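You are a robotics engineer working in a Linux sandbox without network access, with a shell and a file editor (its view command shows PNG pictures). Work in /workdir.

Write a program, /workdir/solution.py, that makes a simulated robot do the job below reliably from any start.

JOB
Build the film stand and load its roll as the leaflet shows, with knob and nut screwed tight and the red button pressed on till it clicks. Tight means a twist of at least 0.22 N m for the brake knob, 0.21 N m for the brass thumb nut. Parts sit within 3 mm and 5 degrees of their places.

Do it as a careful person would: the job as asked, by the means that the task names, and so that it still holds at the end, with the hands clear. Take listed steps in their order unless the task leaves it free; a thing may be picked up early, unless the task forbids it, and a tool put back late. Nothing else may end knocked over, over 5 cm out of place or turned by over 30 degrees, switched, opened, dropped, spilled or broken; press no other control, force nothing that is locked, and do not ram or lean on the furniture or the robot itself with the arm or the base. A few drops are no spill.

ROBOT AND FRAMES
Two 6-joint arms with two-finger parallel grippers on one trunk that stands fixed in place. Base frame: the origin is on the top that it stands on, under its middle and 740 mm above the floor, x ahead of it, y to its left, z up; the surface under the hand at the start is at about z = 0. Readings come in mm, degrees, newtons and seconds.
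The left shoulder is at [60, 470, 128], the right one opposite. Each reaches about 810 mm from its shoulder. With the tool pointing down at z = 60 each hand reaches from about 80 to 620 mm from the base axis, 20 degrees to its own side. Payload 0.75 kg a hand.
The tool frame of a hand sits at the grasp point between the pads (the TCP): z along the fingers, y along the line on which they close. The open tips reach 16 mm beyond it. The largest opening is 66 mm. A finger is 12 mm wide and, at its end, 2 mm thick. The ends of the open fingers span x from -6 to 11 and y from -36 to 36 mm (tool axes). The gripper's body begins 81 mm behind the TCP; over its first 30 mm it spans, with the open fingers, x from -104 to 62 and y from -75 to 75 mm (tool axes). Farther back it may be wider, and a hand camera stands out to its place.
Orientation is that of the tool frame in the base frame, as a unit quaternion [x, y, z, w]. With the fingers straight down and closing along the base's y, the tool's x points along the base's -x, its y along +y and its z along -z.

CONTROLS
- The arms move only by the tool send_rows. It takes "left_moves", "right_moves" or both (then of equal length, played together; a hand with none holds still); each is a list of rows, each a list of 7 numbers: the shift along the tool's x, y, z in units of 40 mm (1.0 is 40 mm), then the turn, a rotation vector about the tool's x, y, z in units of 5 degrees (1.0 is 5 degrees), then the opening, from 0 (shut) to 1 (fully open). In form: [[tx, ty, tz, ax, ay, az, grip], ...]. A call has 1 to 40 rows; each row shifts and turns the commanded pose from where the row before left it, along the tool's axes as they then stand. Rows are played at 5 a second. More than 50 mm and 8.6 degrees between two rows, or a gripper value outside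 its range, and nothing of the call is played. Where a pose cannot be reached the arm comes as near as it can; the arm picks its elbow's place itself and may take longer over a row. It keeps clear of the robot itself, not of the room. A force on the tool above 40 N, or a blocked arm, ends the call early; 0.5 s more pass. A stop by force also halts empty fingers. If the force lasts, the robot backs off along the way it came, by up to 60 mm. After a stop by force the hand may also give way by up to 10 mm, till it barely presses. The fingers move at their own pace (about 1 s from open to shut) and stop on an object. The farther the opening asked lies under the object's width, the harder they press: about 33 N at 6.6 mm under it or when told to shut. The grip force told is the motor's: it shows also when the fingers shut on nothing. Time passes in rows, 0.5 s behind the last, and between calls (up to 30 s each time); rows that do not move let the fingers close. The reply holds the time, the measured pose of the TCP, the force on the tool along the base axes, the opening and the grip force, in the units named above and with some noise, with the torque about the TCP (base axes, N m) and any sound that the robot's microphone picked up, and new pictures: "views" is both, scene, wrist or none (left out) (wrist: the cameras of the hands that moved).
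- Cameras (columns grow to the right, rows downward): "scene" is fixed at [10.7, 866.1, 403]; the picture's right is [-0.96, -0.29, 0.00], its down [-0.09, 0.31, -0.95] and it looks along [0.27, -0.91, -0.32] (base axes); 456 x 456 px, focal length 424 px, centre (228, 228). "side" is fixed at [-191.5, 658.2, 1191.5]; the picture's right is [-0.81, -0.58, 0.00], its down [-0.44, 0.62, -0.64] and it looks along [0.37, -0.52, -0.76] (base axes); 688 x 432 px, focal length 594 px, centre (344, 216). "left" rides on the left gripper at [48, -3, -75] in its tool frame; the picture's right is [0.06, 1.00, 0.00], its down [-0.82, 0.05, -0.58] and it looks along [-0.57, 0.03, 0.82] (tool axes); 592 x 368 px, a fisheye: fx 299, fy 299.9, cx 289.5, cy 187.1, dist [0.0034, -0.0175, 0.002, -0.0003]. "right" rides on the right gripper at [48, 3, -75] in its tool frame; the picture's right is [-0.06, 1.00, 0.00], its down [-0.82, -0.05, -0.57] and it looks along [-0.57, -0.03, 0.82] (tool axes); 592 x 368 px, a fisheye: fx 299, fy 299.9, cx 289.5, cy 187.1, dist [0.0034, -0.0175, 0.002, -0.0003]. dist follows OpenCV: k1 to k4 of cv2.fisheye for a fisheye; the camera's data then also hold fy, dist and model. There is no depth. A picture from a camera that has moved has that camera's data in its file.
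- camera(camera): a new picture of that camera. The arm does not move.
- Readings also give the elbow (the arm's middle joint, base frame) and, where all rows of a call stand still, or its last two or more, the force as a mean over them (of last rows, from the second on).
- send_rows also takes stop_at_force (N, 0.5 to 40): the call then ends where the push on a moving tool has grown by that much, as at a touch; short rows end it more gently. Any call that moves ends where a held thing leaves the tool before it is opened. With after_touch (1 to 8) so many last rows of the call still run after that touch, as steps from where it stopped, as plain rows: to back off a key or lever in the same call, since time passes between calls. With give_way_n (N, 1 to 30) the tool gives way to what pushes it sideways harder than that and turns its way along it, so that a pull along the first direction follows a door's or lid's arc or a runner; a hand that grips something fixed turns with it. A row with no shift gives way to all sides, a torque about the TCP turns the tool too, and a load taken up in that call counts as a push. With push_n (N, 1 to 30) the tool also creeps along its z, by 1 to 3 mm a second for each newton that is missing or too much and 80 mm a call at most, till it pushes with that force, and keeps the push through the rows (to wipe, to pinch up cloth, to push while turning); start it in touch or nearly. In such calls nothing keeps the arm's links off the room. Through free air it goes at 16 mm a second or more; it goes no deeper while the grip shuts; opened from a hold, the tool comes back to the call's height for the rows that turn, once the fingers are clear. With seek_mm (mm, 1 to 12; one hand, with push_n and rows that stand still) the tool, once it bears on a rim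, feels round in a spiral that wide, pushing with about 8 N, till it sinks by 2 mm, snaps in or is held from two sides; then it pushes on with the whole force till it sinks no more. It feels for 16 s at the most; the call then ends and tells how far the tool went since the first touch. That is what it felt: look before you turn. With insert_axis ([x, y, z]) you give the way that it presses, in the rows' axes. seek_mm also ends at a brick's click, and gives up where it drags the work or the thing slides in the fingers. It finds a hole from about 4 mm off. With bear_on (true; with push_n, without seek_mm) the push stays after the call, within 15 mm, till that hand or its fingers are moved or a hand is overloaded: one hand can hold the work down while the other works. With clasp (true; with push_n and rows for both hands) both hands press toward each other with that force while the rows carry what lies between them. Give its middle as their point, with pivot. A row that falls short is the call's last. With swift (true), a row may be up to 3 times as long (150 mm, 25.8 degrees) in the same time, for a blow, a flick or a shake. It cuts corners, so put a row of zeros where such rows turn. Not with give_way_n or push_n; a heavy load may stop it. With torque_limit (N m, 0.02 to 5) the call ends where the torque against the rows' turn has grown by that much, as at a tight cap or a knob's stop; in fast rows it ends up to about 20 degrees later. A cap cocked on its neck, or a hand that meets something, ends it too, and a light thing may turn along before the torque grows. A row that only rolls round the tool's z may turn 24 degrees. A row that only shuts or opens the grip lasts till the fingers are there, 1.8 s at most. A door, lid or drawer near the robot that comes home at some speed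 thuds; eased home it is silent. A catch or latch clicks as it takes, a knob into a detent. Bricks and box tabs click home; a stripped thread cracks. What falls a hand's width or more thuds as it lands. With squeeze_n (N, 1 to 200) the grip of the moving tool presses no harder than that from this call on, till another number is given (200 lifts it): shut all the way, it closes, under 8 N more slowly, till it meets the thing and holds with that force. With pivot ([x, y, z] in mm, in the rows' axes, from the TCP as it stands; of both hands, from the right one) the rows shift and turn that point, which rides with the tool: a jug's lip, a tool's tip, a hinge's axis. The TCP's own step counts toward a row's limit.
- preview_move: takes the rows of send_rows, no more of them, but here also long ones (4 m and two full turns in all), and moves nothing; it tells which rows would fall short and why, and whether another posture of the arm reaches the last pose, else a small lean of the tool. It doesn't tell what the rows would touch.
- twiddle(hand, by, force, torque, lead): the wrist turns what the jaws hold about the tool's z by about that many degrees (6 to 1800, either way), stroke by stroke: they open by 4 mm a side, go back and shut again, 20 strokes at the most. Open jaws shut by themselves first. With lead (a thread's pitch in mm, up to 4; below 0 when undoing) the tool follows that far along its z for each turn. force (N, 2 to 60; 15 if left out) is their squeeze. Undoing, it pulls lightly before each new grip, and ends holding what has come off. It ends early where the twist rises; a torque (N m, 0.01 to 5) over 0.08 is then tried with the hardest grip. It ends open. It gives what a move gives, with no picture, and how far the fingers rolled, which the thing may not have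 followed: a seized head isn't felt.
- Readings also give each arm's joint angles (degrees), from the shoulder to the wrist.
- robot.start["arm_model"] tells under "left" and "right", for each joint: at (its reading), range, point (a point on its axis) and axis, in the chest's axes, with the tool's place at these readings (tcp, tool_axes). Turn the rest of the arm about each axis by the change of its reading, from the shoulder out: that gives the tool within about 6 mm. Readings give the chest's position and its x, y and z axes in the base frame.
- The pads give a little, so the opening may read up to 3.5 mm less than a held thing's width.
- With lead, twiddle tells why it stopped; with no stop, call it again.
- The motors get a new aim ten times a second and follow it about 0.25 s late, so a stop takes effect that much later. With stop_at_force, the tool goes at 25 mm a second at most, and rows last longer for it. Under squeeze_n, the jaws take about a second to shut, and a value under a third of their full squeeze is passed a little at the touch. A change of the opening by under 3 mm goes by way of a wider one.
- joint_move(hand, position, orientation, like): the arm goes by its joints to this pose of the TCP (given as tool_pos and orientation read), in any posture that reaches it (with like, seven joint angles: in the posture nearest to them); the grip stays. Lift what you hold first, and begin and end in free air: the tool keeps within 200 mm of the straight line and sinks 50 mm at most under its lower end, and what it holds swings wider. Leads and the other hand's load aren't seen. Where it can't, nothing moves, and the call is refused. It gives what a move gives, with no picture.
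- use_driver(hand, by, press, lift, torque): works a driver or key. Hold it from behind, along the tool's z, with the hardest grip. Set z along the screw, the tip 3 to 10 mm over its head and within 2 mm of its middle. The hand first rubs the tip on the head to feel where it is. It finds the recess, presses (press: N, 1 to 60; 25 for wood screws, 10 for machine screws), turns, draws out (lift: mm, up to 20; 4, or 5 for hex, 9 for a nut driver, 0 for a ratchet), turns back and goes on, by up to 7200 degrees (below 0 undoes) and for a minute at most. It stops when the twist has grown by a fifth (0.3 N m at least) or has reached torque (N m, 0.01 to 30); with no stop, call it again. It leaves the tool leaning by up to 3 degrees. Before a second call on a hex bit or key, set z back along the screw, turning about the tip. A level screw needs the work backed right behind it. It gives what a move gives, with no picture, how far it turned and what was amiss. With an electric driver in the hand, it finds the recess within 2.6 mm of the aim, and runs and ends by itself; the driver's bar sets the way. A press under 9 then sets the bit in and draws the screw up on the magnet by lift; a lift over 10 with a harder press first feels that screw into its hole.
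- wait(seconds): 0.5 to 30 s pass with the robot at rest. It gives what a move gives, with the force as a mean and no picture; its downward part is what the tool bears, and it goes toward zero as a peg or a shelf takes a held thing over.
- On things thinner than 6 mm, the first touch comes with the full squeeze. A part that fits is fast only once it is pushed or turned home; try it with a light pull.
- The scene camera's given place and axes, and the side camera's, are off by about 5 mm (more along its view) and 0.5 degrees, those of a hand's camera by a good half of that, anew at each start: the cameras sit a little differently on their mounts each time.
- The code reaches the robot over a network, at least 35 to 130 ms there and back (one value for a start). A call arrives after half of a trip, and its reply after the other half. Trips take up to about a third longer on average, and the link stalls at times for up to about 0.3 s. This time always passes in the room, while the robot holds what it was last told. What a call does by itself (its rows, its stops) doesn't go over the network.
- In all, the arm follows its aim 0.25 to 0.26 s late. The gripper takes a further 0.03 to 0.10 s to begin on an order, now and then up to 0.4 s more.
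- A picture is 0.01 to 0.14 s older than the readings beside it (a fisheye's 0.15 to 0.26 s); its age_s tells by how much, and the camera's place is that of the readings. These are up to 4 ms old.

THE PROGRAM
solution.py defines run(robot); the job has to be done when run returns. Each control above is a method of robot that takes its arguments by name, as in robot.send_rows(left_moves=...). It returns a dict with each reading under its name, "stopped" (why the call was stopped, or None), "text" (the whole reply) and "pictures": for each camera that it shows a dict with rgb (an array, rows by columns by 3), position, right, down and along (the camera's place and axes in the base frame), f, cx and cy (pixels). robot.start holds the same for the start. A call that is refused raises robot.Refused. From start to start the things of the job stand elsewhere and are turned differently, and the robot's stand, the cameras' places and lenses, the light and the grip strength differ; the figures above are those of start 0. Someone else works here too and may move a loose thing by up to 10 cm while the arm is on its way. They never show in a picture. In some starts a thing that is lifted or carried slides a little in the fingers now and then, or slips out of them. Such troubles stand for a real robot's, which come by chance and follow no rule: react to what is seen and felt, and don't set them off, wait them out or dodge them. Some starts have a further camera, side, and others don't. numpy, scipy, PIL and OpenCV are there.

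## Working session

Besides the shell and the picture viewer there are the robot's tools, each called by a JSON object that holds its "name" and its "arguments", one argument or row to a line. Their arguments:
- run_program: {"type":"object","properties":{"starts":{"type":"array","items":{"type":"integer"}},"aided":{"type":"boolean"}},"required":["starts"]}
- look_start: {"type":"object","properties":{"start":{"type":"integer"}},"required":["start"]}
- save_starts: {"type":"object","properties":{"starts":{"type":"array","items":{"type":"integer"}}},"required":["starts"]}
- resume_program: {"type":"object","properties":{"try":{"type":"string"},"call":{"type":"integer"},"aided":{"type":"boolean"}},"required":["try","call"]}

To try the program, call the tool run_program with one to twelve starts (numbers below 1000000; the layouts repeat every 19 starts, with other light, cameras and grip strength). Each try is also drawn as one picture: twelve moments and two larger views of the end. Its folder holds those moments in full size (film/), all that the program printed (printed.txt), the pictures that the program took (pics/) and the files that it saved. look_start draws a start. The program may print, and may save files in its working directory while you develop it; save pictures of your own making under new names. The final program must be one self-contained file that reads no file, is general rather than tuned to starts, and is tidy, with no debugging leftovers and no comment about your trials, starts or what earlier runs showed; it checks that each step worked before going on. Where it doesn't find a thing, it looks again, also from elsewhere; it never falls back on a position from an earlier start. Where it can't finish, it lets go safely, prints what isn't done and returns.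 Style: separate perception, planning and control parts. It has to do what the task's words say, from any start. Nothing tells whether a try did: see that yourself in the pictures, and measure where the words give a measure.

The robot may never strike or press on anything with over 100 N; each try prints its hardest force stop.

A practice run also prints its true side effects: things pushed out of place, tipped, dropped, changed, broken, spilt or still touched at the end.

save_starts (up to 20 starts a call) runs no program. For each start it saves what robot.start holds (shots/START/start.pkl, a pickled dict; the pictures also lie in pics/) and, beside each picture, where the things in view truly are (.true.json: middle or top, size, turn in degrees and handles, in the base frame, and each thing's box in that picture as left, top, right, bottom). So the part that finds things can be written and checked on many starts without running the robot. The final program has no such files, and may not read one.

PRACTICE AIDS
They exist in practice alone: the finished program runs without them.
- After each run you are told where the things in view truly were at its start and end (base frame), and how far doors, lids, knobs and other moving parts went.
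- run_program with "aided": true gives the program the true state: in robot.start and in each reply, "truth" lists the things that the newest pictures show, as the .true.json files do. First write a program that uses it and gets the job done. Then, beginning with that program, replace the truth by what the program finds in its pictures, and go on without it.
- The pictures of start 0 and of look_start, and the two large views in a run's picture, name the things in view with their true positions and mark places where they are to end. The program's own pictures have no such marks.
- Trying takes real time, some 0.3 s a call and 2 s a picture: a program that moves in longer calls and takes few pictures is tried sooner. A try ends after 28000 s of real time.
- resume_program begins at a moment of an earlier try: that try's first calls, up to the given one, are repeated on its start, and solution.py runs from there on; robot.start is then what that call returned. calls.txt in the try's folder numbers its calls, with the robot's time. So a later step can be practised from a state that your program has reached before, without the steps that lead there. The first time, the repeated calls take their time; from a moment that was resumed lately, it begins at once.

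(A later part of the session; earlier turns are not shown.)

```bash
cd /workdir && cat src/c_percept.py
```

```text
# ======================================================================================
# Perception
# ======================================================================================

class Lens:
    """The fisheye of a hand camera."""
    FIELD = 61.0

    def __init__(self, picture):
        self.focal = np.array([picture["f"], picture["fy"]], float)
        self.centre = np.array([picture["cx"], picture["cy"]], float)
        self.dist = np.array(picture["dist"], float)
        self.size = np.array(picture["rgb"].shape[1::-1])
        columns, rows = np.meshgrid(np.arange(self.size[0]), np.arange(self.size[1]))
        self.sight = self.rays(np.dstack([columns, rows]))
        self.field = self.sight[..., 2] > np.cos(np.radians(self.FIELD))

    def _stretch(self, angle):
        a, k = angle * angle, self.dist
        return 1 + a * (k[0] + a * (k[1] + a * (k[2] + a * k[3])))

    def pixels(self, points):
        off_axis = np.maximum(np.hypot(points[..., 0], points[..., 1]), 1e-9)
        angle = np.minimum(np.arctan2(off_axis, points[..., 2]), 1.6)
        return points[..., :2] * (angle * self._stretch(angle) / off_axis)[..., None] * self.focal + self.centre

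    def rays(self, pixels):
        flat = (np.asarray(pixels, float) - self.centre) / self.focal
        radius = np.maximum(np.hypot(flat[..., 0], flat[..., 1]), 1e-9)
        angle = radius
        for _ in range(6):
            angle = radius / self._stretch(angle)
        return np.concatenate([flat * (np.sin(angle) / radius)[..., None], np.cos(angle)[..., None]], -1)


def tints_of(colours):
    """Colours as log red over green, log blue over green and log brightness."""
    logs = np.log(colours + np.float32(0.08))
    return logs @ np.float32([[1, 0, 1 / 3], [-1, -1, 1 / 3], [0, 1, 1 / 3]])


class View:
    """A picture, balanced so that the board is white, and the camera's pose for it."""
    CONTRAST = np.float32([[1 / 3, 1 / 3, 1 / 3], [0.9, -0.9, 0], [0.45, 0.45, -0.9]]).T

    def __init__(self, lens, rgb, grey, camera_pose, blind):
        self.lens, self.rgb, self.pose, self.blind, self.registered = lens, rgb, camera_pose, blind, False
        self.balance(grey)

    def balance(self, grey):
        self.colours = cv2.GaussianBlur(self.rgb.astype(np.float32), (0, 0), 0.7) / np.float32(grey)
        slopes = (self.colours[::4, 2::4] - self.colours[::4, :-2:4]) @ self.CONTRAST / 2
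        self.grain = float(np.median(np.linalg.norm(slopes, axis=-1)))

    @property
    def eye(self):
        return self.pose[:3, 3]

    def pixels(self, points):
        return self.lens.pixels((points - self.eye) @ self.pose[:3, :3])

    def rays(self, pixels):
        return self.lens.rays(pixels) @ self.pose[:3, :3].T

    def shows(self, pixels):
        spots = pixels.round().astype(int)
        held_in = np.clip(spots, 2, self.lens.size - 3)
        return (spots == held_in).all(-1) & ~self.blind[held_in[..., 1], held_in[..., 0]]

    def without(self, bodies):
        """The view with the silhouettes of known bodies blanked out."""
        mask = np.uint8(self.blind)
        for body in bodies:
            edges = body.outline(self.eye)
            edges = edges[edges.silhouette & self.shows(self.pixels(edges.points))]
            ends = [self.pixels(edges.points + k * body.solid.spacing / 2 * edges.tangents) for k in (-1, 1)]
            cv2.polylines(mask, list(np.stack(ends, 1).round().astype(np.int32)), False, 1, 4)
        view = copy.copy(self)
        view.blind = mask > 0
        return view

    def sample(self, pixels):
        pixels = pixels.astype(np.float32)
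        return cv2.remap(self.colours, pixels[..., 0], pixels[..., 1], cv2.INTER_LINEAR,
                         borderMode=cv2.BORDER_REPLICATE)

    def edges_across(self, pixels, normals, reach, colour, silhouette):
        """Offsets and weights of the picture's edges along lines through the pixels.

        On a silhouette, an edge counts the more the better its inner side shows the colour.
        """
        offsets = np.arange(-reach - 3, reach + 4)
        lines = pixels[:, None] + normals[:, None] * offsets[:, None]
        aside = 1.3 * normals[:, None, ::-1] * [1, -1]
        before, middle, after = (self.sample(lines + k * aside) for k in (-1, 0, 1))
        profile = (before + middle + after) / 3
        slope = np.linalg.norm((profile[:, 3:-1] - profile[:, 1:-3]) @ self.CONTRAST, axis=-1) / 2
        askew = np.linalg.norm((after - before)[:, 3:-3] @ self.CONTRAST, axis=-1) / 2.6
        low, peak, high = slope[:, :-2], slope[:, 1:-1], slope[:, 2:]
        strength = np.maximum(peak - askew - self.grain, 0) / (profile[:, 3:-3].mean(-1) + 0.4)
        weights = strength / (strength + 0.012) * ((peak >= low) & (peak > high)) * self.shows(lines[:, 3:-3])
        if colour:
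            like = colour.likeness(tints_of(profile))
            fitting = like[:, 6:] * (1 - 0.6 * like[:, :-6])
            weights *= np.where(silhouette[:, None], 0.12 + 0.88 * fitting, 0.7)
        return offsets[3:-3] + np.clip(0.5 * (low - high) / np.minimum(low - 2 * peak + high, -1e-9), -1, 1), weights


@dataclass
class Fit:
    """Where the edges put a frame, how sure that is, and how well the edges agree."""
    pose: np.ndarray
    covariance: np.ndarray
    support: float
    count: int


def edge_matches(body, view, frame, reach, screens, inner_edges):
    """For the body's visible outline: how it moves across itself with the frame, and the edges near it."""
    edges = body.outline(view.eye)
    if not inner_edges:
        edges = edges[edges.silhouette]
    edges = edges[view.shows(view.pixels(edges.points))]
    for screen in screens:
        edges = edges[~screen.hides(edges.points, view.eye, 1.0)]
    if not len(edges):
        return None
    pixels = view.pixels(edges.points)
    slopes = np.stack([view.pixels(edges.points + 0.1 * axis) - pixels for axis in frame[:3, :3].T], -1) * 10
    along = unit(np.einsum("nij,nj->ni", slopes, edges.tangents @ frame[:3, :3]))
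    normals = along[:, ::-1] * [1, -1]
    shift = np.einsum("ni,nij->nj", normals, slopes)
    motion = np.c_[shift, np.radians(cross(apply(invert(frame), edges.points), shift))]
    return (motion, edges.silhouette, *view.edges_across(pixels, normals, reach, body.colour, edges.silhouette))


def fit_edges(bodies, views, frame, covariance, first_blur, screens=()):
    """Move the bodies, as one with the frame, onto the edges in the views.

    The covariance is that of the frame's pose before, in its own axes. Edges are first matched
    loosely (first_blur, in pixels), then ever more closely. Screens stay put and hide what is behind.
    """
    blurs, last_blur = [first_blur], 0.8 if len(views) == 1 else 1.3
    while blurs[-1] > last_blur:
        blurs.append(max(0.45 * blurs[-1], last_blur))
    prior, current = np.linalg.inv(covariance), frame
    for blur in blurs:
        moved = [body.moved(current @ invert(frame)) for body in bodies]
        matches = [edge_matches(body, view, current, int(2 * blur + 2), [*screens, *moved[:k], *moved[k + 1:]], blur < 3)
                   for view in views for k, body in enumerate(moved)]
        if not any(matches):
            return Fit(frame, covariance, 0.0, 0)
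        motion, silhouette, offsets, weights = (np.concatenate(column) for column in zip(*filter(None, matches)))
        so_far, change = difference(frame, current), np.zeros(6)
        for _ in range(8):
            near = weights * np.exp(-0.5 * ((offsets - (motion @ change)[:, None]) / blur) ** 2)
            total = near.sum(1)
            weighted = motion.T / (total + 0.15) / (1.7 * blur) ** 2
            information = prior + (weighted * total) @ motion
            change = np.linalg.solve(information, weighted @ (near * offsets).sum(1) - prior @ so_far)
        current = current @ step(change)
    support = np.average(np.minimum(near.max(1) / 0.5, 1), weights=np.where(silhouette, 1, 0.35))
    return Fit(current, np.linalg.inv(information), float(support), len(motion))


def spreads(*values):
    """Covariance of independent errors."""
    return np.diag(np.square(np.concatenate([np.atleast_1d(v) for v in values]).astype(float)))


class Strip:
    """Some straight edges, all of them silhouettes."""

    def __init__(self, lines):
        points, tangents = (np.concatenate(column) for column in zip(*(spread(a, b, 2.0) for a, b in lines)))
        self.edges = Outline(points, tangents, np.ones(len(points), bool))

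    def outline(self, _eye):
        return self.edges

    def hides(self, points, _eye, _margin):
        return np.zeros(len(points), bool)


class HandCamera:
    """A hand camera: its lens, its pose on the tool and what the fingers hide of its picture."""
    FINGER_COLOUR = Colour((0.03, -0.04, -1.0), (0.1, 0.1, 0.25))

    def __init__(self, hand, start):
        picture = start["pictures"][hand]
        self.lens = Lens(picture)
        axes = Rotation.from_matrix(np.transpose([picture["right"], picture["down"], picture["along"]]))
        self.mount = invert(read_pose(start, hand)) @ pose(picture["position"], axes.as_matrix())
        self.grey = np.array([0.86, 1.0, 1.1]) * np.median(picture["rgb"][..., 1])

    def find_mount(self, rgb, opening):
        """Correct the camera's pose on the tool by where the fingers show."""
        lines = []
        for side in (-1, 1):
            back, heel, tip, outer, knuckle = FINGER_BORDER * [1, side, 1] + [0, side * opening / 2, 0]
            for a, b, first, last in ((back, heel, 0.15, 0.97), (heel, tip, 0.1, 0.9), (outer, knuckle, 0.03, 0.6)):
                lines.append((a + (b - a) * first, a + (b - a) * last)[::-side])
        fingers = Body(Strip(lines), np.eye(4), self.FINGER_COLOUR)
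        view = View(self.lens, rgb, self.grey, self.mount, ~self.lens.field)
        fits = []
        for shift in itertools.product((-3.5, 0, 3.5), (-2.5, 2.5), (-4, 4)):
            start = pose(shift)
            fits.append(fit_edges([fingers.moved(start)], [view], start, spreads([3] * 3, [0.25] * 3), 8))
        best = max(fits, key=lambda fit: fit.support)
        if best.support > 0.6:
            self.mount = invert(best.pose) @ self.mount
        return best.support

    def blind_spots(self, opening):
        mask = np.uint8(~self.lens.field)
        width, height = self.lens.size
        border = np.array([(-34, 9, -72), *FINGER_BORDER[1:4], (18.5, 22.5, -32), (24, 45, -36)])
        for side in (-1, 1):
            corners = border * [1, side, 1] + [0, side * opening / 2, 0]
            points = np.concatenate([np.linspace(a, b, 6) for a, b in zip(corners, corners[1:])])
            line = self.lens.pixels(apply(invert(self.mount), points))
            far = width / 2 + side * width
            polygon = np.vstack([line, (far, line[-1, 1]), (far, 2 * height), (line[0, 0], 2 * height)])
            cv2.fillPoly(mask, [polygon.round().astype(np.int32)], 1)
        return cv2.dilate(mask, np.ones((7, 7), np.uint8)) > 0

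    def _free_round(self):
        """For each pixel, how far the nearest blind spot or border is while the fingers are open."""
        return cv2.distanceTransform(np.pad(np.uint8(~self.blind_spots(FULL_OPENING)), 1), cv2.DIST_L2, 3)

    def would_show(self, tool, points, screens=()):
        """How well a part at each of the points would show with the tool at that pose, from 0 to 1."""
        camera = tool @ self.mount
        local = apply(invert(camera), points)
        columns, rows = np.clip(self.lens.pixels(local).round().astype(int) + 1, 0, self.lens.size + 1).T
        reach = np.linalg.norm(local, axis=1)
        shown = self._free_round[rows, columns] * reach / self.lens.focal[0] > 22
        for screen in screens:
            shown &= ~screen.hides(points, camera[:3, 3], 2.0)
        return shown * np.clip((520 - reach) / 250, 0, 1)

    def view(self, rgb, tool, opening):
        return View(self.lens, rgb, self.grey, tool @ self.mount, self.blind_spots(opening))


class Calibration:
    """Where a hand truly is for given readings of its motors: a Kalman filter fed by pictures.

    Its state: shift of the arm (3), joint offsets (6), bending under weight (2), tilt of the
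    camera (3) and an error of the tool's pose that holds only near the present posture (6).
    """
    LOCAL = spreads([0.9] * 3, [0.15] * 3)

    def __init__(self, arm, shift=8.0, yaw=1.5):
        self.arm, self.state, self.posture = arm, np.zeros(20), None
        self.state[9:11] = 0.05, 0.1
        self.covariance = spreads([shift, shift, 2], [yaw, 1.5, 1.5, 2.5, 2.5, 2.5], [0.12, 0.25], [0.35] * 3, [0] * 6)

    def _bending(self, joints, x):
        return x[3:9] + np.r_[0, x[9:11], 0, 0, 0] * self.arm.weight_torques(joints)

    @staticmethod
    def _at_tool(x):
        return step(x[14:] + np.r_[0, 0, 0, x[11:14]])

    def true_pose(self, joints, x=None):
        x = self.state if x is None else x
        return shifted(self.arm.forward(joints + self._bending(joints, x)), x[:3]) @ self._at_tool(x)

    def joints_for(self, tool):
        """The readings at which the tool truly has that pose; None if it is out of reach."""
        bent = self.arm.inverse(shifted(tool @ invert(self._at_tool(self.state)), -self.state[:3]))
        return None if bent is None else bent - self._bending(bent, self.state)

    def shift_tool(self, joints, shift):
        """Take the likeliest errors that move what the camera sees on the table by the shift."""
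        tool = self.true_pose(joints)
        eye = apply(tool, (48, 0, -75))
        sight = tool[:3, :3] @ (-0.57, 0, 0.82)
        spot = apply(invert(tool), eye - sight * eye[2] / sight[2])
        slopes = np.transpose([(apply(self.true_pose(joints, self.state + 0.01 * e), spot) - apply(tool, spot)) * 100
                               for e in np.eye(20)])
        self.state = self.state + self.covariance @ slopes.T @ np.linalg.solve(slopes @ self.covariance @ slopes.T, shift)

    def predict(self, joints):
        """The true pose at new readings, and its covariance in the tool's axes."""
        moved = np.inf if self.posture is None else np.linalg.norm((joints - self.posture) * [1, 1, 1, 0.5, 0.5, 0.3])
        self.posture, kept = joints, np.exp(-moved / 25)
        fading = np.r_[np.ones(14), np.full(6, kept)]
        self.state, self.covariance = self.state * fading, self.covariance * np.outer(fading, fading)
        self.covariance[14:, 14:] += (1 - kept ** 2) * self.LOCAL
        tool = self.true_pose(joints)
        self.slopes = np.transpose([difference(tool, self.true_pose(joints, self.state + 0.01 * e)) * 100
                                    for e in np.eye(20)])
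        self.expected = tool, self.slopes @ self.covariance @ self.slopes.T + spreads([0.25] * 3, [0.06] * 3)
        return self.expected

    def correct(self, tool, covariance):
        """Take in the pose that a picture gave, starting from the last prediction."""
        expected, before = self.expected
        gain = self.covariance @ self.slopes.T @ np.linalg.inv(before)
        self.state = self.state + gain @ difference(expected, tool)
        self.covariance = self.covariance - gain @ (before - covariance) @ gain.T
```

```bash
cd /workdir && cat src/d_scene.py
```

```text
@dataclass
class Sighting:
    """A part's pose as the pictures show it."""
    pose: np.ndarray
    support: float
    count: int
    level: bool

    @property
    def evidence(self):
        return self.count * (self.support - 0.55)


class Scene:
    """What is known of the room: the board, the stand, the leaflet, and each part, loose or mounted."""

    def __init__(self, stand):
        self.board, self.stand, self.leaflet = stand, stand, stand @ LEAFLET_BEHIND_STAND
        self.loose, self.mounted, self.last_seen = {}, {}, {}

    def place_of(self, part):
        return self.stand @ pose(part.place)

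    def height_on_rod(self, part):
        return self.mounted[part][2, 3] - part.place[2]

    def forget(self, part):
        """The part is not where it was thought to be."""
        self.last_seen[part] = part.middle(self.loose.pop(part) if part in self.loose else self.mounted.pop(part))

    def move_stand(self, stand):
        self.mounted = {part: stand @ invert(self.stand) @ where for part, where in self.mounted.items()}
        self.stand = stand

    def with_mounted(self, parts):
        """The scene as it will be once these parts are on."""
        later = copy.copy(self)
        later.loose = {part: where for part, where in self.loose.items() if part not in parts}
        later.mounted = {part: self.place_of(part) for part in parts}
        return later

    def base(self):
        return [Body(BOARD, self.board, GREY), Body(PLATE, self.stand, GREEN)]

    def rods(self):
        return [Body(solid, self.stand) for solid in (SPINDLE, POST, STUD)]

    def furniture(self):
        return [Body(PEG, self.board), Body(LEAFLET, self.leaflet, WHITE),
                *(Body(solid, np.eye(4)) for solid in (MAST, *PEDESTALS))]

    def walls(self):
        return [Body(solid, self.board) for solid in WALLS]

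    def parts(self, but=None):
        return [part.at(where) for part, where in {**self.loose, **self.mounted}.items() if part is not but]

    def landmarks(self):
        """The bodies whose places on the stand are well known, and the others, which may hide them."""
        steady = [part for part in self.mounted if not part.period and part not in FASTENERS]
        others = [part.at(where) for part, where in {**self.loose, **self.mounted}.items() if part not in steady]
        return [self.base()[1], *(part.at(self.mounted[part]) for part in steady)], others + self.furniture()

    def bodies(self, but=None):
        return self.base() + self.rods() + self.furniture() + self.walls() + self.parts(but)

    def ground(self, points):
        """Height of the table, the board or the plate under the points."""
        over = [(abs(apply(invert(body.pose), points) - body.solid.middle) < body.solid.half)[..., :2].all(-1) for body in self.base()]
        return np.maximum(over[0] * BOARD_TOP, over[1] * PLATE_TOP)

    def settled(self, part, where):
        """The pose moved up or down until the part rests on the ground."""
        points = apply(where, part.skin)
        return raised(where, (self.ground(points) - points[:, 2]).max())

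    def is_work_area(self, point):
        along, across, _ = apply(invert(self.leaflet), point)
        under_leaflet = abs(across) < 210 and apply(invert(self.board), point)[0] > 150
        return 20 < point[0] < 720 and abs(point[1]) < 560 and np.hypot(*point[:2]) > 60 and not under_leaflet

    def work_area(self):
        """Points all over the ground where a part may lie, at about the height of one."""
        points = np.array([point for point in np.mgrid[30:720:20, -550:551:20, :1].reshape(3, -1).T if self.is_work_area(point)])
        return points + UP * (self.ground(points)[:, None] + 12)


def register(view, tool, covariance, scene, held=()):
    """The tool's true pose, by the stand's edges in the view; None if they do not tell it."""
    deviation = np.sqrt(np.diag(covariance))
    blur = float(np.clip(deviation[:3].max() + 3 * deviation[3:].max(), 2.5, 20))
    landmarks, screens = scene.landmarks()
    landmarks += scene.base()[:1] + (scene.rods() if blur < 5 else [])
    fit = fit_edges(landmarks, [view], tool, covariance, blur, [*held, *screens])
    if fit.count < 25 or fit.support < 0.5:
        return None
    return Fit(tool @ invert(fit.pose) @ tool, fit.covariance, fit.support, fit.count)


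def board_colour(view, scene):
    """The colour of the board in the picture; None if too little of it shows."""
    grid = np.mgrid[-160:121:8, -320:321:8, 12:13].reshape(3, -1).T
    pixels = view.pixels(apply(scene.board, grid[PLATE.gap(grid) > 20]))
    columns, rows = pixels[view.shows(pixels)].round().astype(int).T
    return np.median(view.rgb[rows, columns], axis=0) if len(rows) > 600 else None


def find_stand(view):
    """The rough pose of the stand, from the green of its plate; None if it does not show."""
    cell, (width, length) = 4.0, 2 * PLATE.half[:2]
    xs, ys = np.meshgrid(np.arange(100, 660, cell), np.arange(-360, 360, cell), indexing="ij")
    pixels = view.pixels(np.dstack([xs, ys, np.full(xs.shape, PLATE_TOP)]))
    green = np.float32(np.where(view.shows(pixels), 2 * GREEN.likeness(tints_of(view.sample(pixels))) - 1, 0))
    offsets = np.moveaxis(np.mgrid[-34:35, -34:35, :1][..., 0], 0, -1) * cell
    best = (0.35, None)
    for yaw in range(-88, 92, 4):
        outside = (abs(offsets @ about_z(yaw))[..., :2] - (width / 2, length / 2)).max(-1)
        kernel = np.float32((outside < 0) - 0.7 * ((outside > 4) & (outside < 20))) / (outside < 0).sum()
        match = cv2.filter2D(green, -1, kernel, borderType=cv2.BORDER_CONSTANT)
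        spot = np.unravel_index(match.argmax(), match.shape)
        if match[spot] > best[0]:
            best = match[spot], pose((xs[spot], ys[spot], 0), about_z(yaw))
    return best[1]


def find_pushed_stand(view, scene, held=()):
    """The stand's new pose, if the view shows it elsewhere than it was; else None."""
    landmarks, screens = scene.landmarks()

    def fit_from(start, shift, yaw, blur):
        bodies = [body.moved(start @ invert(scene.stand)) for body in landmarks]
        return fit_edges(bodies, [view], start, spreads([shift, shift, 0.7], [0.2, 0.2, yaw]), blur, [*held, *screens])

    unmoved = fit_from(scene.stand, 0.7, 0.4, 2)
    if unmoved.count < 50 or unmoved.support > 0.6:
        return None
    starts = [start for start in (scene.stand, find_stand(view)) if start is not None]
    best = max((fit_from(start, 6, 5, 12) for start in starts), key=lambda fit: fit.support)
    if best.count < 50 or best.support < max(0.57, unmoved.support + 0.2):
        return None
    return pose(best.pose[:3, 3] * [1, 1, 0], swing(best.pose[:3, 2], UP) @ best.pose[:3, :3])


def resting_turns(part, upright_only):
    """The ways in which the part may be turned as it lies about."""
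    spins = np.arange(0, part.period, 10) if part is BAR else [0, 20, 40] if part.period else [0]
    upright = [about_z(spin) for spin in spins]
    if upright_only:
        return upright
    if part is BAR:
        return [about_z(yaw) @ about_y(tilt) for yaw in range(0, 180, 10) for tilt in (0, 30, -30, 90)]
    tilts = (25, 55, 90) if part.reversible else (25, 55, 90, 125, 155)
    return (upright + [r @ about_y(180) for r in upright if not part.reversible]
            + [about_z(yaw) @ about_y(tilt) @ about_z(part.period / 2) for tilt in tilts
               for yaw in range(0, 360, 20 if tilt == 90 else 30) if not (part.reversible and tilt == 90 and yaw >= 180)])


class Finder:
    """Searches views for loose parts: templates of their edges give guesses, which are then fitted."""
    TILE, BINS, MARGIN = 48, 8, 200

    def __init__(self, views, scene):
        known = [*scene.base(), Body(LEAFLET, scene.leaflet), *scene.parts()]
        self.views, self.scene = [view.without(known) for view in views], scene
        self.edges = [self._edge_maps(view) for view in self.views]

    def _edge_maps(self, view):
        """Strength and direction (as a bin) of the picture's edges."""
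        contrast = view.colours @ View.CONTRAST
        dx, dy = (cv2.Sobel(contrast, cv2.CV_32F, k, 1 - k) / 8 for k in (1, 0))
        xx, xy, yy = (dx * dx).sum(-1), (dx * dy).sum(-1), (dy * dy).sum(-1)
        strength = np.maximum(np.sqrt(np.hypot(xx - yy, 2 * xy)) - 1.5 * view.grain, 0) / (contrast[..., 0] + 0.4)
        strength = np.float32(strength / (strength + 0.02) * ~view.blind)
        return strength, np.arctan2(2 * xy, xx - yy) / 2 / np.pi * self.BINS

    def _guesses(self, part, view, strength, direction, turns):
        like = cv2.dilate(part.colour.likeness(tints_of(view.colours)), np.ones((7, 7)))
        strength, half = strength * like, self.TILE // 2
        maps = [cv2.dilate(np.float32(strength * (abs((direction - k + 4) % self.BINS - 4) < 0.9)), np.ones((4, 4)))
                for k in range(self.BINS)]
        maps = np.pad(np.uint8(np.where(view.blind, 0.3, maps) * 100), ((0, 0), *[(self.MARGIN + half,) * 2] * 2))
        windows = np.lib.stride_tricks.sliding_window_view(maps, (self.TILE, self.TILE), (1, 2))
        for tile in itertools.product(*(range(half, size, self.TILE) for size in view.lens.size)):
            middle = self._over_ground(view, tile, part.height / 2)
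            if middle is None:
                continue
            size = view.lens.focal[0] * max(part.radius, part.height / 2) / np.linalg.norm(middle - view.eye)
            low, high = np.maximum(np.subtract(tile, half + int(size)), 0), np.add(tile, half + int(size))
            if strength[low[1]:high[1], low[0]:high[0]].sum() < 3 * size:
                continue
            for rotation in turns:
                edges = part.at(pose(middle, rotation) @ invert(part.to_middle)).outline(view.eye)
                edges = edges[::1 + len(edges) // 70]
                pixels = view.pixels(edges.points)
                along = view.pixels(edges.points + 0.1 * edges.tangents) - pixels
                bins = np.round(np.arctan2(along[:, 0], -along[:, 1]) / np.pi * self.BINS).astype(int) % self.BINS
                columns, rows = np.clip(pixels.round().astype(int) + self.MARGIN, 0, view.lens.size + 2 * self.MARGIN).T
                scores = windows[bins, rows, columns].mean(0) / 100
                row, column = np.unravel_index(scores.argmax(), scores.shape)
                lift = -apply(pose(rotation=rotation), part.skin - UP * part.height / 2)[:, 2].min()
                found = self._over_ground(view, np.add(tile, (column - half, row - half)), lift)
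                if scores[row, column] > 0.25 and found is not None and self.scene.is_work_area(found):
                    yield scores[row, column], pose(found, rotation)

    def _over_ground(self, view, pixel, lift):
        """The point on a pixel's ray that lies so high over the ground; None if that is far away."""
        ray, ground = view.rays(np.array(pixel, float)), BOARD_TOP / 2
        for _ in range(2):
            reach = (view.eye[2] - ground - lift) / max(-ray[2], 1e-3)
            point = view.eye + ray * reach
            ground = self.scene.ground(point)
        return point if 40 < reach < 560 else None

    def find(self, part, upright_only):
        """The best sighting of the part; None if there is no good one."""
        turns = resting_turns(part, upright_only)
        guesses = [guess for view, maps in zip(self.views, self.edges) for guess in self._guesses(part, view, *maps, turns)]
        chosen = []
        for _, middle in sorted(guesses, key=lambda guess: -guess[0]):
            near = [other for other in chosen if distance(other, middle) < 14]
            if len(near) < 5 and all(np.linalg.norm(difference(other, middle)[3:]) > 12 for other in near):
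                chosen.append(middle)
            if len(chosen) == (8 if upright_only else 16):
                break
        sightings = [sight(part, middle @ invert(part.to_middle), self.views, self.scene, 6, 12) for middle in chosen]
        return max((s for s in sightings if s.support > 0.62), key=lambda s: s.evidence, default=None)


def fit_part(part, where, views, shift, tilt, spin, screens):
    """Fit a part near a pose, given how far off that may be (shift: along the base axes)."""
    frame = pose(part.middle(where))
    axis = where[:3, 2:3]
    covariance = spreads(np.broadcast_to(shift, 3), [tilt] * 3)
    covariance[3:, 3:] += ((spin if part.period else 0.01) ** 2 - tilt ** 2) * axis @ axis.T
    views = [view for view in views if np.linalg.norm(view.eye - frame[:3, 3]) < 560] or views
    nearest = min(np.linalg.norm(view.eye - frame[:3, 3]) for view in views)
    blur = float(np.clip(300 * (np.max(shift) + np.radians(tilt) * part.radius / 2) / nearest, 2, 9))
    fit = fit_edges([part.at(where)], views, frame, covariance, blur, screens)
    return Fit(fit.pose @ invert(frame) @ where, fit.covariance, fit.support, fit.count)


def sight(part, where, views, scene, shift, tilt):
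    """Fit a loose part near a pose. It has to rest on the ground, and is taken as level if it can be."""
    screens = scene.rods() + scene.furniture() + scene.parts(but=part)
    fit = fit_part(part, where, views, shift, tilt, 12, screens)
    axis, eye = fit.pose[:3, 2], min((view.eye for view in views), key=lambda e: np.linalg.norm(e - where[:3, 3]))
    hovering = fit.pose[2, 3] - scene.settled(part, fit.pose)[2, 3]
    sighting = Sighting(fit.pose, fit.support * (1 if abs(hovering) < 4 else 0.85 if -7 < hovering < 25 else 0.5),
                        fit.count, False)
    if abs(axis[2]) > np.cos(np.radians(15)):
        level = turned_about(fit.pose, part.middle(fit.pose), swing(axis, UP * np.sign(axis[2])))
        ray = part.middle(level) - eye
        level = shifted(level, ray / ray[2] * (scene.settled(part, level)[2, 3] - level[2, 3]))
        fit = fit_part(part, level, views, (2, 2, 0.7), 0.3, 5, screens)
        over_an_edge = np.ptp(scene.ground(apply(fit.pose, part.skin))) > 0
        if fit.support > sighting.support - (0.02 if over_an_edge else 0.1):
            sighting = Sighting(fit.pose, fit.support, fit.count, True)
    if part.reversible and sighting.pose[2, 2] < 0:
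        sighting.pose = sighting.pose @ pose(UP * part.height, about_y(180))
    return sighting


def find_parts(parts, views, scene):
    """Put those of the parts that the views show into the scene: the plain upright ones first."""
    for upright_only, needed in ((True, 0.76), (False, 0.62)):
        finder = Finder(views, scene)
        found = {part: finder.find(part, upright_only) for part in parts if part not in scene.loose}
        for part in sorted(filter(found.get, found), key=lambda part: -found[part].support):
            middle = part.middle(found[part].pose)
            if found[part].support > needed and all(body.gap(middle) > 0 for body in scene.parts()):
                scene.loose[part] = found[part].pose


def find_on_rod(part, view, scene):
    """How the part is off its place on its rod, as a shift and a turn; None if the view does not show it there."""
    place, screens = scene.place_of(part), scene.rods() + scene.furniture() + scene.parts(but=part)
    for height in np.arange(0, entry_height(part), 5.5):
        fit = max((fit_part(part, raised(place, height) @ pose(rotation=about_z(spin)), [view], (1.5, 1.5, 4), 1, 10, screens)
                   for spin in ((0, 20, 40) if part is KNOB else (0,))), key=lambda fit: fit.support)
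        off = difference(place, fit.pose)
        if fit.support > 0.7 and fit.count >= 18 and np.hypot(*off[:2]) < 4.5 and off[2] > -3.5:
            return off
    return None


@dataclass
class Shot:
    """A hand camera's picture, with the readings that go with it."""
    side: str
    rgb: np.ndarray
    joints: np.ndarray
    opening: float


class Vision:
    """Turns the hand cameras' shots into views whose poses are true to the stand."""

    def __init__(self, start):
        self.arms = {side: Arm(side, start) for side in HANDS}
        self.cameras = {side: HandCamera(side, start) for side in HANDS}
        self.calibrations = {side: Calibration(self.arms[side]) for side in HANDS}

    def tool_in(self, shot):
        return self.calibrations[shot.side].true_pose(shot.joints)

    def view(self, shot):
        return self.cameras[shot.side].view(shot.rgb, self.tool_in(shot), shot.opening)

    def _calibrated(self, shot, fit):
        """The view of a shot, once the calibration has taken in its fit."""
        if fit:
            self.calibrations[shot.side].correct(fit.pose, fit.covariance)
        view = self.view(shot)
        view.registered = fit is not None
        return view

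    def see(self, shot, scene, load=None):
        """The view of a new shot. Its landmarks correct the calibration, and the scene if the stand has been pushed."""
        tool, covariance = self.calibrations[shot.side].predict(shot.joints)
        view, held = self.view(shot), [load.body(tool)] if load else []
        fit = register(view, tool, covariance, scene, held)
        fitted = self.cameras[shot.side].view(shot.rgb, fit.pose, shot.opening) if fit else view
        if (stand := find_pushed_stand(fitted, scene, held)) is not None:
            scene.move_stand(stand)
            fit = register(view, tool, covariance, scene, held)
        return self._calibrated(shot, fit)

    def stand_in(self, shot):
        return find_stand(self.view(shot))

    def _calibrate(self, shots, scene, shift, yaw):
        """Calibrate both arms afresh by their shots. The first shot of each has to show the stand."""
        views = []
        for side in HANDS:
            own = [shot for shot in shots if shot.side == side]
            self.calibrations[side] = Calibration(self.arms[side], shift, yaw)
            off = scene.stand[:3, 3] - self.stand_in(own[0])[:3, 3]
            self.calibrations[side].shift_tool(own[0].joints, off)
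            for shot in own:
                tool, covariance = self.calibrations[side].predict(shot.joints)
                views.append(self._calibrated(shot, register(self.view(shot), tool, covariance, scene)))
            greys = [board_colour(view, scene) for view in views[-len(own):] if view.registered]
            if not any(grey is not None for grey in greys):
                raise Trouble(f"the {side} camera does not make out the stand")
            self.cameras[side].grey = np.median([grey for grey in greys if grey is not None], axis=0)
        return views

    def first_scene(self, shots):
        """The stand and the leaflet from shots of both hands, and the views of those shots."""
        rough = self.stand_in(shots[0])
        self._calibrate(shots, Scene(rough), shift=30, yaw=4)
        true, seen = zip(*((c.arm.shoulder, c.arm.shoulder + c.state[:3] * [1, 1, 0]) for c in self.calibrations.values()))
        back = pose(np.mean(true, 0), swing(seen[0] - seen[1], true[0] - true[1])) @ pose(-np.mean(seen, 0))
        scene = Scene(back @ rough)
        views = self._calibrate(shots, scene, shift=8, yaw=1.5)
        leaflet = fit_edges([Body(LEAFLET, scene.leaflet, WHITE)], views, scene.leaflet, spreads([6, 20, 3], [1, 1, 2]), 20)
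        scene.leaflet = leaflet.pose
        return scene, views


def fit_load(load, view, tool, screens):
    """The load as the view shows it in the fingers, which keep it midway between them, and the fit's support.

    If it does not show as it was taken, it is looked for slid and swung between the pads.
    """
    def fit_from(x, z, pitch):
        start = shifted(turned_about(load.pose, PAD_MIDDLE, about_y(pitch)), (x, 0, z))
        frame = tool @ pose(load.part.middle(start))
        covariance = spreads([2.5, 0.6, 2.5], [0.8, 5, 0.8])
        if not load.part.period:
            across = np.eye(3) - 0.999 * np.outer(start[:3, 2], start[:3, 2])
            covariance[3:, 3:] = across @ covariance[3:, 3:] @ across
        fit = fit_edges([load.part.at(tool @ start)], [view], frame, covariance, 9, screens)
        return replace(load, pose=invert(tool) @ fit.pose @ invert(frame) @ tool @ start), fit.support

    first = fit_from(0, 0, 0)
    if first[1] > 0.75:
        return first
    others = itertools.starmap(fit_from, itertools.product((-5, 0, 5), (-4, 4), (-16, 0, 16)))
    best = max(others, key=lambda result: result[1])
    return best if best[1] > first[1] + 0.04 else first
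```

```bash
cd /workdir && cat src/e_plan.py
```

```text
# ======================================================================================
# Planning
# ======================================================================================

class Room:
    """The bodies round a hand, and the table under them."""
    PLENTY = 12.0

    def __init__(self, bodies, table=True):
        self.table = table
        self.boxes = [(body, body.skin().min(0), body.skin().max(0)) for body in bodies]

    def clearance(self, points, needed):
        """The least room that is left over round the points, up to PLENTY."""
        least = min(self.PLENTY, (points[:, 2] - needed).min() if self.table else np.inf)
        reach = needed[:, None] + self.PLENTY
        below, above = points - reach, points + reach
        lowest, highest = below.min(0), above.max(0)
        for body, low, high in self.boxes:
            if least < 0:
                break
            if (highest > low).all() and (lowest < high).all():
                near = ((above > low) & (below < high)).all(1)
                if near.any():
                    least = min(least, (body.gap(points[near]) - needed[near]).min())
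        return least


@dataclass
class Choice:
    """A pose for a part, what it costs, and how far above it the fingers have to let go."""
    cost: float
    where: np.ndarray
    drop: float = 0.0


def cheapest(choices):
    return min((choice for choice in choices if choice.cost is not None), key=lambda choice: choice.cost, default=None)


@dataclass
class Plan:
    """Which hand takes a part and how; and where it is set down on the way, if it has to be."""
    cost: float
    side: str
    load: Load
    tool: np.ndarray
    stopover: np.ndarray = None


@functools.cache
def loads_of(part):
    """The ways of holding a part, as (cost, load), the best first."""
    low, high = part.band
    line = UP * np.arange(low + 0.25, high, 0.5)[:, None]
    pitches = (0, 12, 24, 36, 48, 60, 75, 90) + (() if part.reversible else (110, 135, 155, 180))
    sides = [(90 if part is BAR else 0, part.width, 0.0)] + [(30, 43.0, 1.0)] * (part is KNOB)
    found = []
    for pitch, height, (spin, width, cost) in itertools.product(
            sorted({sign * pitch for pitch in pitches for sign in (1, -1)}),
            np.arange(low - 6, high + 6, max(1.5, (high - low) / 8)), sides):
        tool = pose(UP * height, about_z(spin) @ about_y(-pitch) @ FINGERS_DOWN) @ pose(-PAD_MIDDLE)
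        load = Load(part, invert(tool), width)
        x, _, z = apply(load.pose, line).T
        back, front, _ = finger_section(z)
        contact = 0.5 * ((z < FINGER_TIP - 0.5) & (z > -20) & (x > back) & (x < front)).sum()
        gripper, _ = gripper_surface(2 + (2 * part.radius if part.period else width))
        if contact > 4.5 and load.body(np.eye(4)).gap(gripper).min() > 0.9:
            lever = abs(height - part.height / 2) * (0.01 + abs(np.sin(np.radians(pitch))) / 40)
            found.append((cost + 8 / contact + lever + abs(pitch) / 30, load))
    return sorted(found, key=lambda entry: entry[0])


def follow(part, tool, before, after):
    """The tool pose moved as the part has moved; a turn after which the part looks alike does not count."""
    if part.period:
        spin = difference(before, after)[5]
        return after @ pose(rotation=about_z(-part.period * round(spin / part.period))) @ invert(before) @ tool
    middle = part.middle(before)
    return shifted(turned_about(tool, middle, swing(before[:3, 2], after[:3, 2])), part.middle(after) - middle)


def hover_over(tool):
    """The pose from which the hand looks at a part and goes in to take it."""
    return tool @ pose(-UP * 55)


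def turning_opening(part):
    """The opening at which the fingers swing round a screwed part without touching it."""
    return round(2 * part.radius + 16)


def strain(joints):
    """How awkward a posture is: the arm stretched, or the wrist straight or wound up."""
    return max(0, 50 - joints[2]) / 20 + max(0, 40 - joints[4]) / 15 + (joints[3] / 90) ** 2 + (joints[5] / 150) ** 2


class Planner:
    """Finds holds, postures and routes in the scene, for handling one part."""
    PICK_PLAY, RELEASE_PLAY = 8.0, 5.0
    OVER_ROD, LONGEST_DROP, CRUISING_HEIGHT, TURNING_HEIGHT = 14.0, 36.0, 115.0, 23.0

    def __init__(self, scene, calibrations, part=None):
        self.scene, self.calibrations, self.part = scene, calibrations, part
        self.room = Room(scene.bodies(but=part))
        self.surroundings = Room(scene.furniture() + scene.rods() + scene.parts(but=part), table=False)

    def posture(self, side, tool):
        joints = self.calibrations[side].joints_for(tool)
        return joints if self.calibrations[side].arm.allows(joints) else None

    def _surface(self, side, joints, tool, opening):
        """Points on the gripper and inside the arm, and the room that each needs."""
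        points, needed = gripper_surface(opening)
        upper, fore, _, _ = self.calibrations[side].arm.links(joints)
        inside = np.vstack([apply(upper, UP * Arm.UPPER_ARM), apply(fore, UP * np.linspace(0, Arm.FOREARM, 7)[:, None])])
        return np.concatenate([apply(tool, points), inside]), np.r_[needed, np.full(len(inside), 52.0)]

    def _cost(self, side, tools, opening, rooms=()):
        """The cost of passing through the tool poses; None if one is out of reach or not clear."""
        postures = []
        for tool in tools:
            postures.append(self.posture(side, tool))
            if postures[-1] is None:
                return None
        surfaces = []
        for joints, tool in zip(postures, tools):
            surfaces.append(self._surface(side, joints, tool, opening))
            if any(room.clearance(*surfaces[-1]) < 0 for room in (self.room, *rooms)):
                return None
        return max(map(strain, postures)) + (1 - self.surroundings.clearance(*surfaces[0]) / Room.PLENTY) ** 2

    def _can_let_go(self, side, load, tool):
        return all(self._cost(side, [tool], load.opening(play)) is not None for play in (self.RELEASE_PLAY, 0))

    def pick_cost(self, side, load, tool):
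        """The cost of going in to take the part at that pose of the tool; None if it cannot be done."""
        if tool[2, 2] > -0.45:
            return None
        way = [tool, between(tool, hover_over(tool), 0.4), hover_over(tool), raised(tool, 40)]
        cost = self._cost(side, way, load.opening(self.PICK_PLAY), [Room([load.body(tool)], table=False)])
        return None if cost is None else cost + 2 * abs(tool[2, 1])

    def pick(self, side, load, where):
        """The best turn of a lying part's frame for taking it with that hold."""
        turns = [where @ pose(rotation=about_z(spin)) for spin in np.arange(0, 360, self.part.period or 15)]
        return cheapest(Choice(self.pick_cost(side, load, load.tool_for(turned)), turned) for turned in turns)

    def mount(self, side, load):
        """The best turn of the part for putting it on its rod."""
        choices, entry = [], entry_height(self.part)
        for spin in range(0, 360, 180 if self.part is BAR else 15):
            where = self.scene.place_of(self.part) @ pose(rotation=about_z(spin))
            tool, opening = load.tool_for(where), load.opening(self.RELEASE_PLAY)
            top = raised(tool, entry + self.OVER_ROD)
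            if self.posture(side, top) is None:
                continue
            drops = np.arange(0, self.LONGEST_DROP + 1, 3) if self.part in SLIDING_PARTS else [0]
            drop = next((d for d in drops if self._can_let_go(side, load, raised(tool, d))), None)
            if drop is not None:
                cost = self._cost(side, [*(raised(tool, h) for h in np.arange(drop, entry, 25)), top], opening)
                if cost is not None:
                    choices.append(Choice(cost + drop / 40, where, drop))
        return cheapest(choices)

    def set_down(self, side, load, spot, tilt):
        """The best pose for setting the part down at a spot, leaning by the tilt toward the hand's side."""
        choices, lean = [], load.pose[2, :3] * [1, 1, 0]
        axis = cross(UP, unit(lean)) if np.linalg.norm(lean) > 0.05 else load.pose[1, :3]
        for yaw in range(0, 360, 15):
            middle = pose(spot, about_z(yaw) @ turn(axis * tilt))
            where = self.scene.settled(self.part, middle @ invert(self.part.to_middle))
            tool = load.tool_for(raised(where, 1))
            way = [tool, raised(tool, 40), hover_over(tool)]
            choices.append(Choice(self._cost(side, way, load.opening(self.RELEASE_PLAY)), where))
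        return cheapest(choices)

    def _frames(self, where):
        """The part's frame turned so that its y is level, and upside down as well where that is the same."""
        if not self.part.period and abs(where[2, 2]) < 0.999:
            where = where @ pose(rotation=about_z(np.degrees(np.arctan2(where[2, 1], where[2, 0]))))
        return [where] + [where @ pose(UP * self.part.height, about_y(180))] * int(self.part.reversible and where[2, 2] < 0.7)

    def _picks(self, where):
        """The ways of taking the part, by the cost of their holds; each is worked out only when it is asked for."""
        for (cost, load), side, frame in itertools.product(loads_of(self.part), HANDS, self._frames(where)):
            yield cost, side, load, functools.cache(functools.partial(self.pick, side, load, frame))

    def can_take(self, where):
        return any(find_pick() for *_, find_pick in self._picks(where))

    def direct(self, where, first_found=False):
        """The best plan that takes the part from where it lies onto its rod in one hold."""
        best = None
        for cost, side, load, find_pick in self._picks(where):
            if best and (first_found or cost + 0.8 > best.cost):
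                break
            pick = find_pick()
            mount = pick and self.mount(side, load)
            if mount and (not best or cost + pick.cost + mount.cost < best.cost):
                best = Plan(cost + pick.cost + mount.cost, side, load, load.tool_for(pick.where))
        return best

    def _free_spots(self):
        """Spots on the board with room round them, those that both hands reach well first."""
        spots = apply(self.scene.board, np.mgrid[-135:91:25, -290:291:29, 30:31].reshape(3, -1).T)
        plate = Body(PLATE, self.scene.stand)
        gaps = np.min([body.gap(spots - UP * 15) for body in (plate, *self.scene.furniture(), *self.scene.parts(self.part))], 0)
        spots = spots[gaps > max(self.part.radius, self.part.height / 2) + 25]
        spots = spots[np.argsort(np.linalg.norm((spots[:, :2] - (210, 0)) * (1, 0.8), axis=1))]
        chosen = []
        for spot in spots:
            if all(np.linalg.norm(spot - other) > 45 for other in chosen):
                chosen.append(spot)
        return chosen

    def by_stopover(self, where):
        """A plan that sets the part down where it can be taken anew: upright, or as nearly so as it can be."""
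        spots = list(itertools.islice((spot for spot in self._free_spots()[:14]
                                       if self.direct(self.scene.settled(self.part, pose(spot)), first_found=True)), 5))
        picks, leaning = list(self._picks(where)), angle_between(where[:3, 2], UP)
        for tilt in [0] + [tilt for tilt in (30, 60, 90) if tilt < leaning - 35]:
            best = None
            for cost, side, load, find_pick in picks:
                if best and cost + 0.8 > best.cost:
                    break
                if angle_between(load.pose[2, :3], -UP) - tilt < 55 and (pick := find_pick()):
                    down = next(filter(None, (self.set_down(side, load, spot, tilt) for spot in spots)), None)
                    if down and (not best or cost + pick.cost + down.cost < best.cost):
                        best = Plan(cost + pick.cost + down.cost, side, load, load.tool_for(pick.where), down.where)
            if best:
                return best
        return None

    def resting_place(self, side, load):
        """Where the hand can set down what it holds: upright, or as nearly so as it can be."""
        for tilt, spot in itertools.product((0, 30, 60, 90, 135, 180), self._free_spots()[:12]):
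            if down := self.set_down(side, load, spot, tilt):
                return down.where
        raise Trouble("there is no place to set it down")

    def turning(self, part):
        """The hand that best turns a part on its rod, and the pose in which it grips it: leaning, if the arm is short."""
        centre, turned = raised(self.scene.place_of(part), self.TURNING_HEIGHT)[:3, 3], self.scene.mounted[part][:3, :3]
        plans = []
        for side, lean, spin in itertools.product(HANDS, range(7), range(0, 360, 60)):
            outward = unit((centre - self.calibrations[side].arm.shoulder) * [1, 1, 0])
            tool = pose(centre, turn(cross(outward, UP) * lean) @ turned @ about_z(spin) @ FINGERS_DOWN)
            top = self.posture(side, raised(tool, 20))
            if top is not None and top[2] > 24 and top[5] < -90:
                cost = self._cost(side, [tool, raised(tool, 20)], turning_opening(part))
                plans.append(Plan(cost and cost + lean / 2, side, None, tool))
        if not (best := cheapest(plans)):
            raise Trouble("no hand can turn it")
        return best.side, best.tool

    def lookout(self, cameras, spots, weights):
        """The hand and the pose from which the spots show best by their weights, and how well each shows from there."""
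        options = [(side, on_side(side, position, yaw, pitch=-15)) for side in HANDS for yaw in range(-90, 91, 45)
                   for position in itertools.product(range(120, 520, 95), range(20, 440, 100), (190, 260))]
        options.sort(key=lambda option: -cameras[option[0]].would_show(option[1], spots) @ weights)
        clear = (option for option in options if self._cost(option[0], [option[1], raised(option[1], -12)], FULL_OPENING) is not None)
        screens = self.scene.furniture() + self.scene.parts(but=self.part)
        return max(((side, tool, cameras[side].would_show(tool, spots, screens)) for side, tool in itertools.islice(clear, 24)),
                   key=lambda option: option[2] @ weights)

    def _lifted(self, arm, joints, height):
        """Postures with the tool that much higher: straight above, or else nearer to the shoulder or farther from it."""
        tool = raised(arm.forward(joints), height)
        inward = unit((arm.shoulder - tool[:3, 3]) * [1, 1, 0])
        nearer = (arm.inverse(shifted(tool, inward * pull)) for pull in range(0, height + 1, 15))
        farther = (arm.inverse(shifted(tool, -inward * height * share)) for share in (0.4, 0.8))
        return [*itertools.islice(filter(arm.allows, nearer), 1), *filter(arm.allows, farther)]

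    def _is_clear(self, side, start, end, opening, load, room_to_spare, lowest):
        arm = self.calibrations[side].arm
        span = difference(arm.forward(start), arm.forward(end))
        for joints in np.linspace(start, end, 2 + int(np.linalg.norm(span[:3]) / 15 + abs(end - start).max() / 8)):
            tool = self.calibrations[side].true_pose(joints)
            points, needed = self._surface(side, joints, tool, opening)
            if load:
                points, needed = np.concatenate([points, load.body(tool).skin()]), np.r_[needed, np.ones(len(load.part.skin))]
            if points[:, 2].min() < lowest or self.room.clearance(points, needed) < room_to_spare:
                return False
        return True

    def route(self, side, start, end, opening, load):
        """Postures that lead from one to the other: up, across and down."""
        arm = self.calibrations[side].arm
        is_clear = functools.partial(self._is_clear, side, opening=opening, load=load)
        lowest = self.CRUISING_HEIGHT if distance(arm.forward(start), arm.forward(end)) > 70 else 0

        @functools.cache
        def above(k, height):
            foot = (start, end)[k]
            tops = (top for top in self._lifted(arm, foot, height)
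                    if is_clear((3 * foot + top) / 4, top, room_to_spare=-2, lowest=0))
            return next(tops, None) if height else foot

        pairs = sorted(itertools.product((0, 25, 50, 80, 120, 170, 230), repeat=2), key=sum)
        for room_to_spare, heights in itertools.product((7, 2, -3), pairs):
            first, second = above(0, heights[0]), above(1, heights[1])
            if first is not None and second is not None and is_clear(first, second, room_to_spare=room_to_spare, lowest=lowest):
                return [first, second, end]
        raise Trouble("there is no clear route")
```

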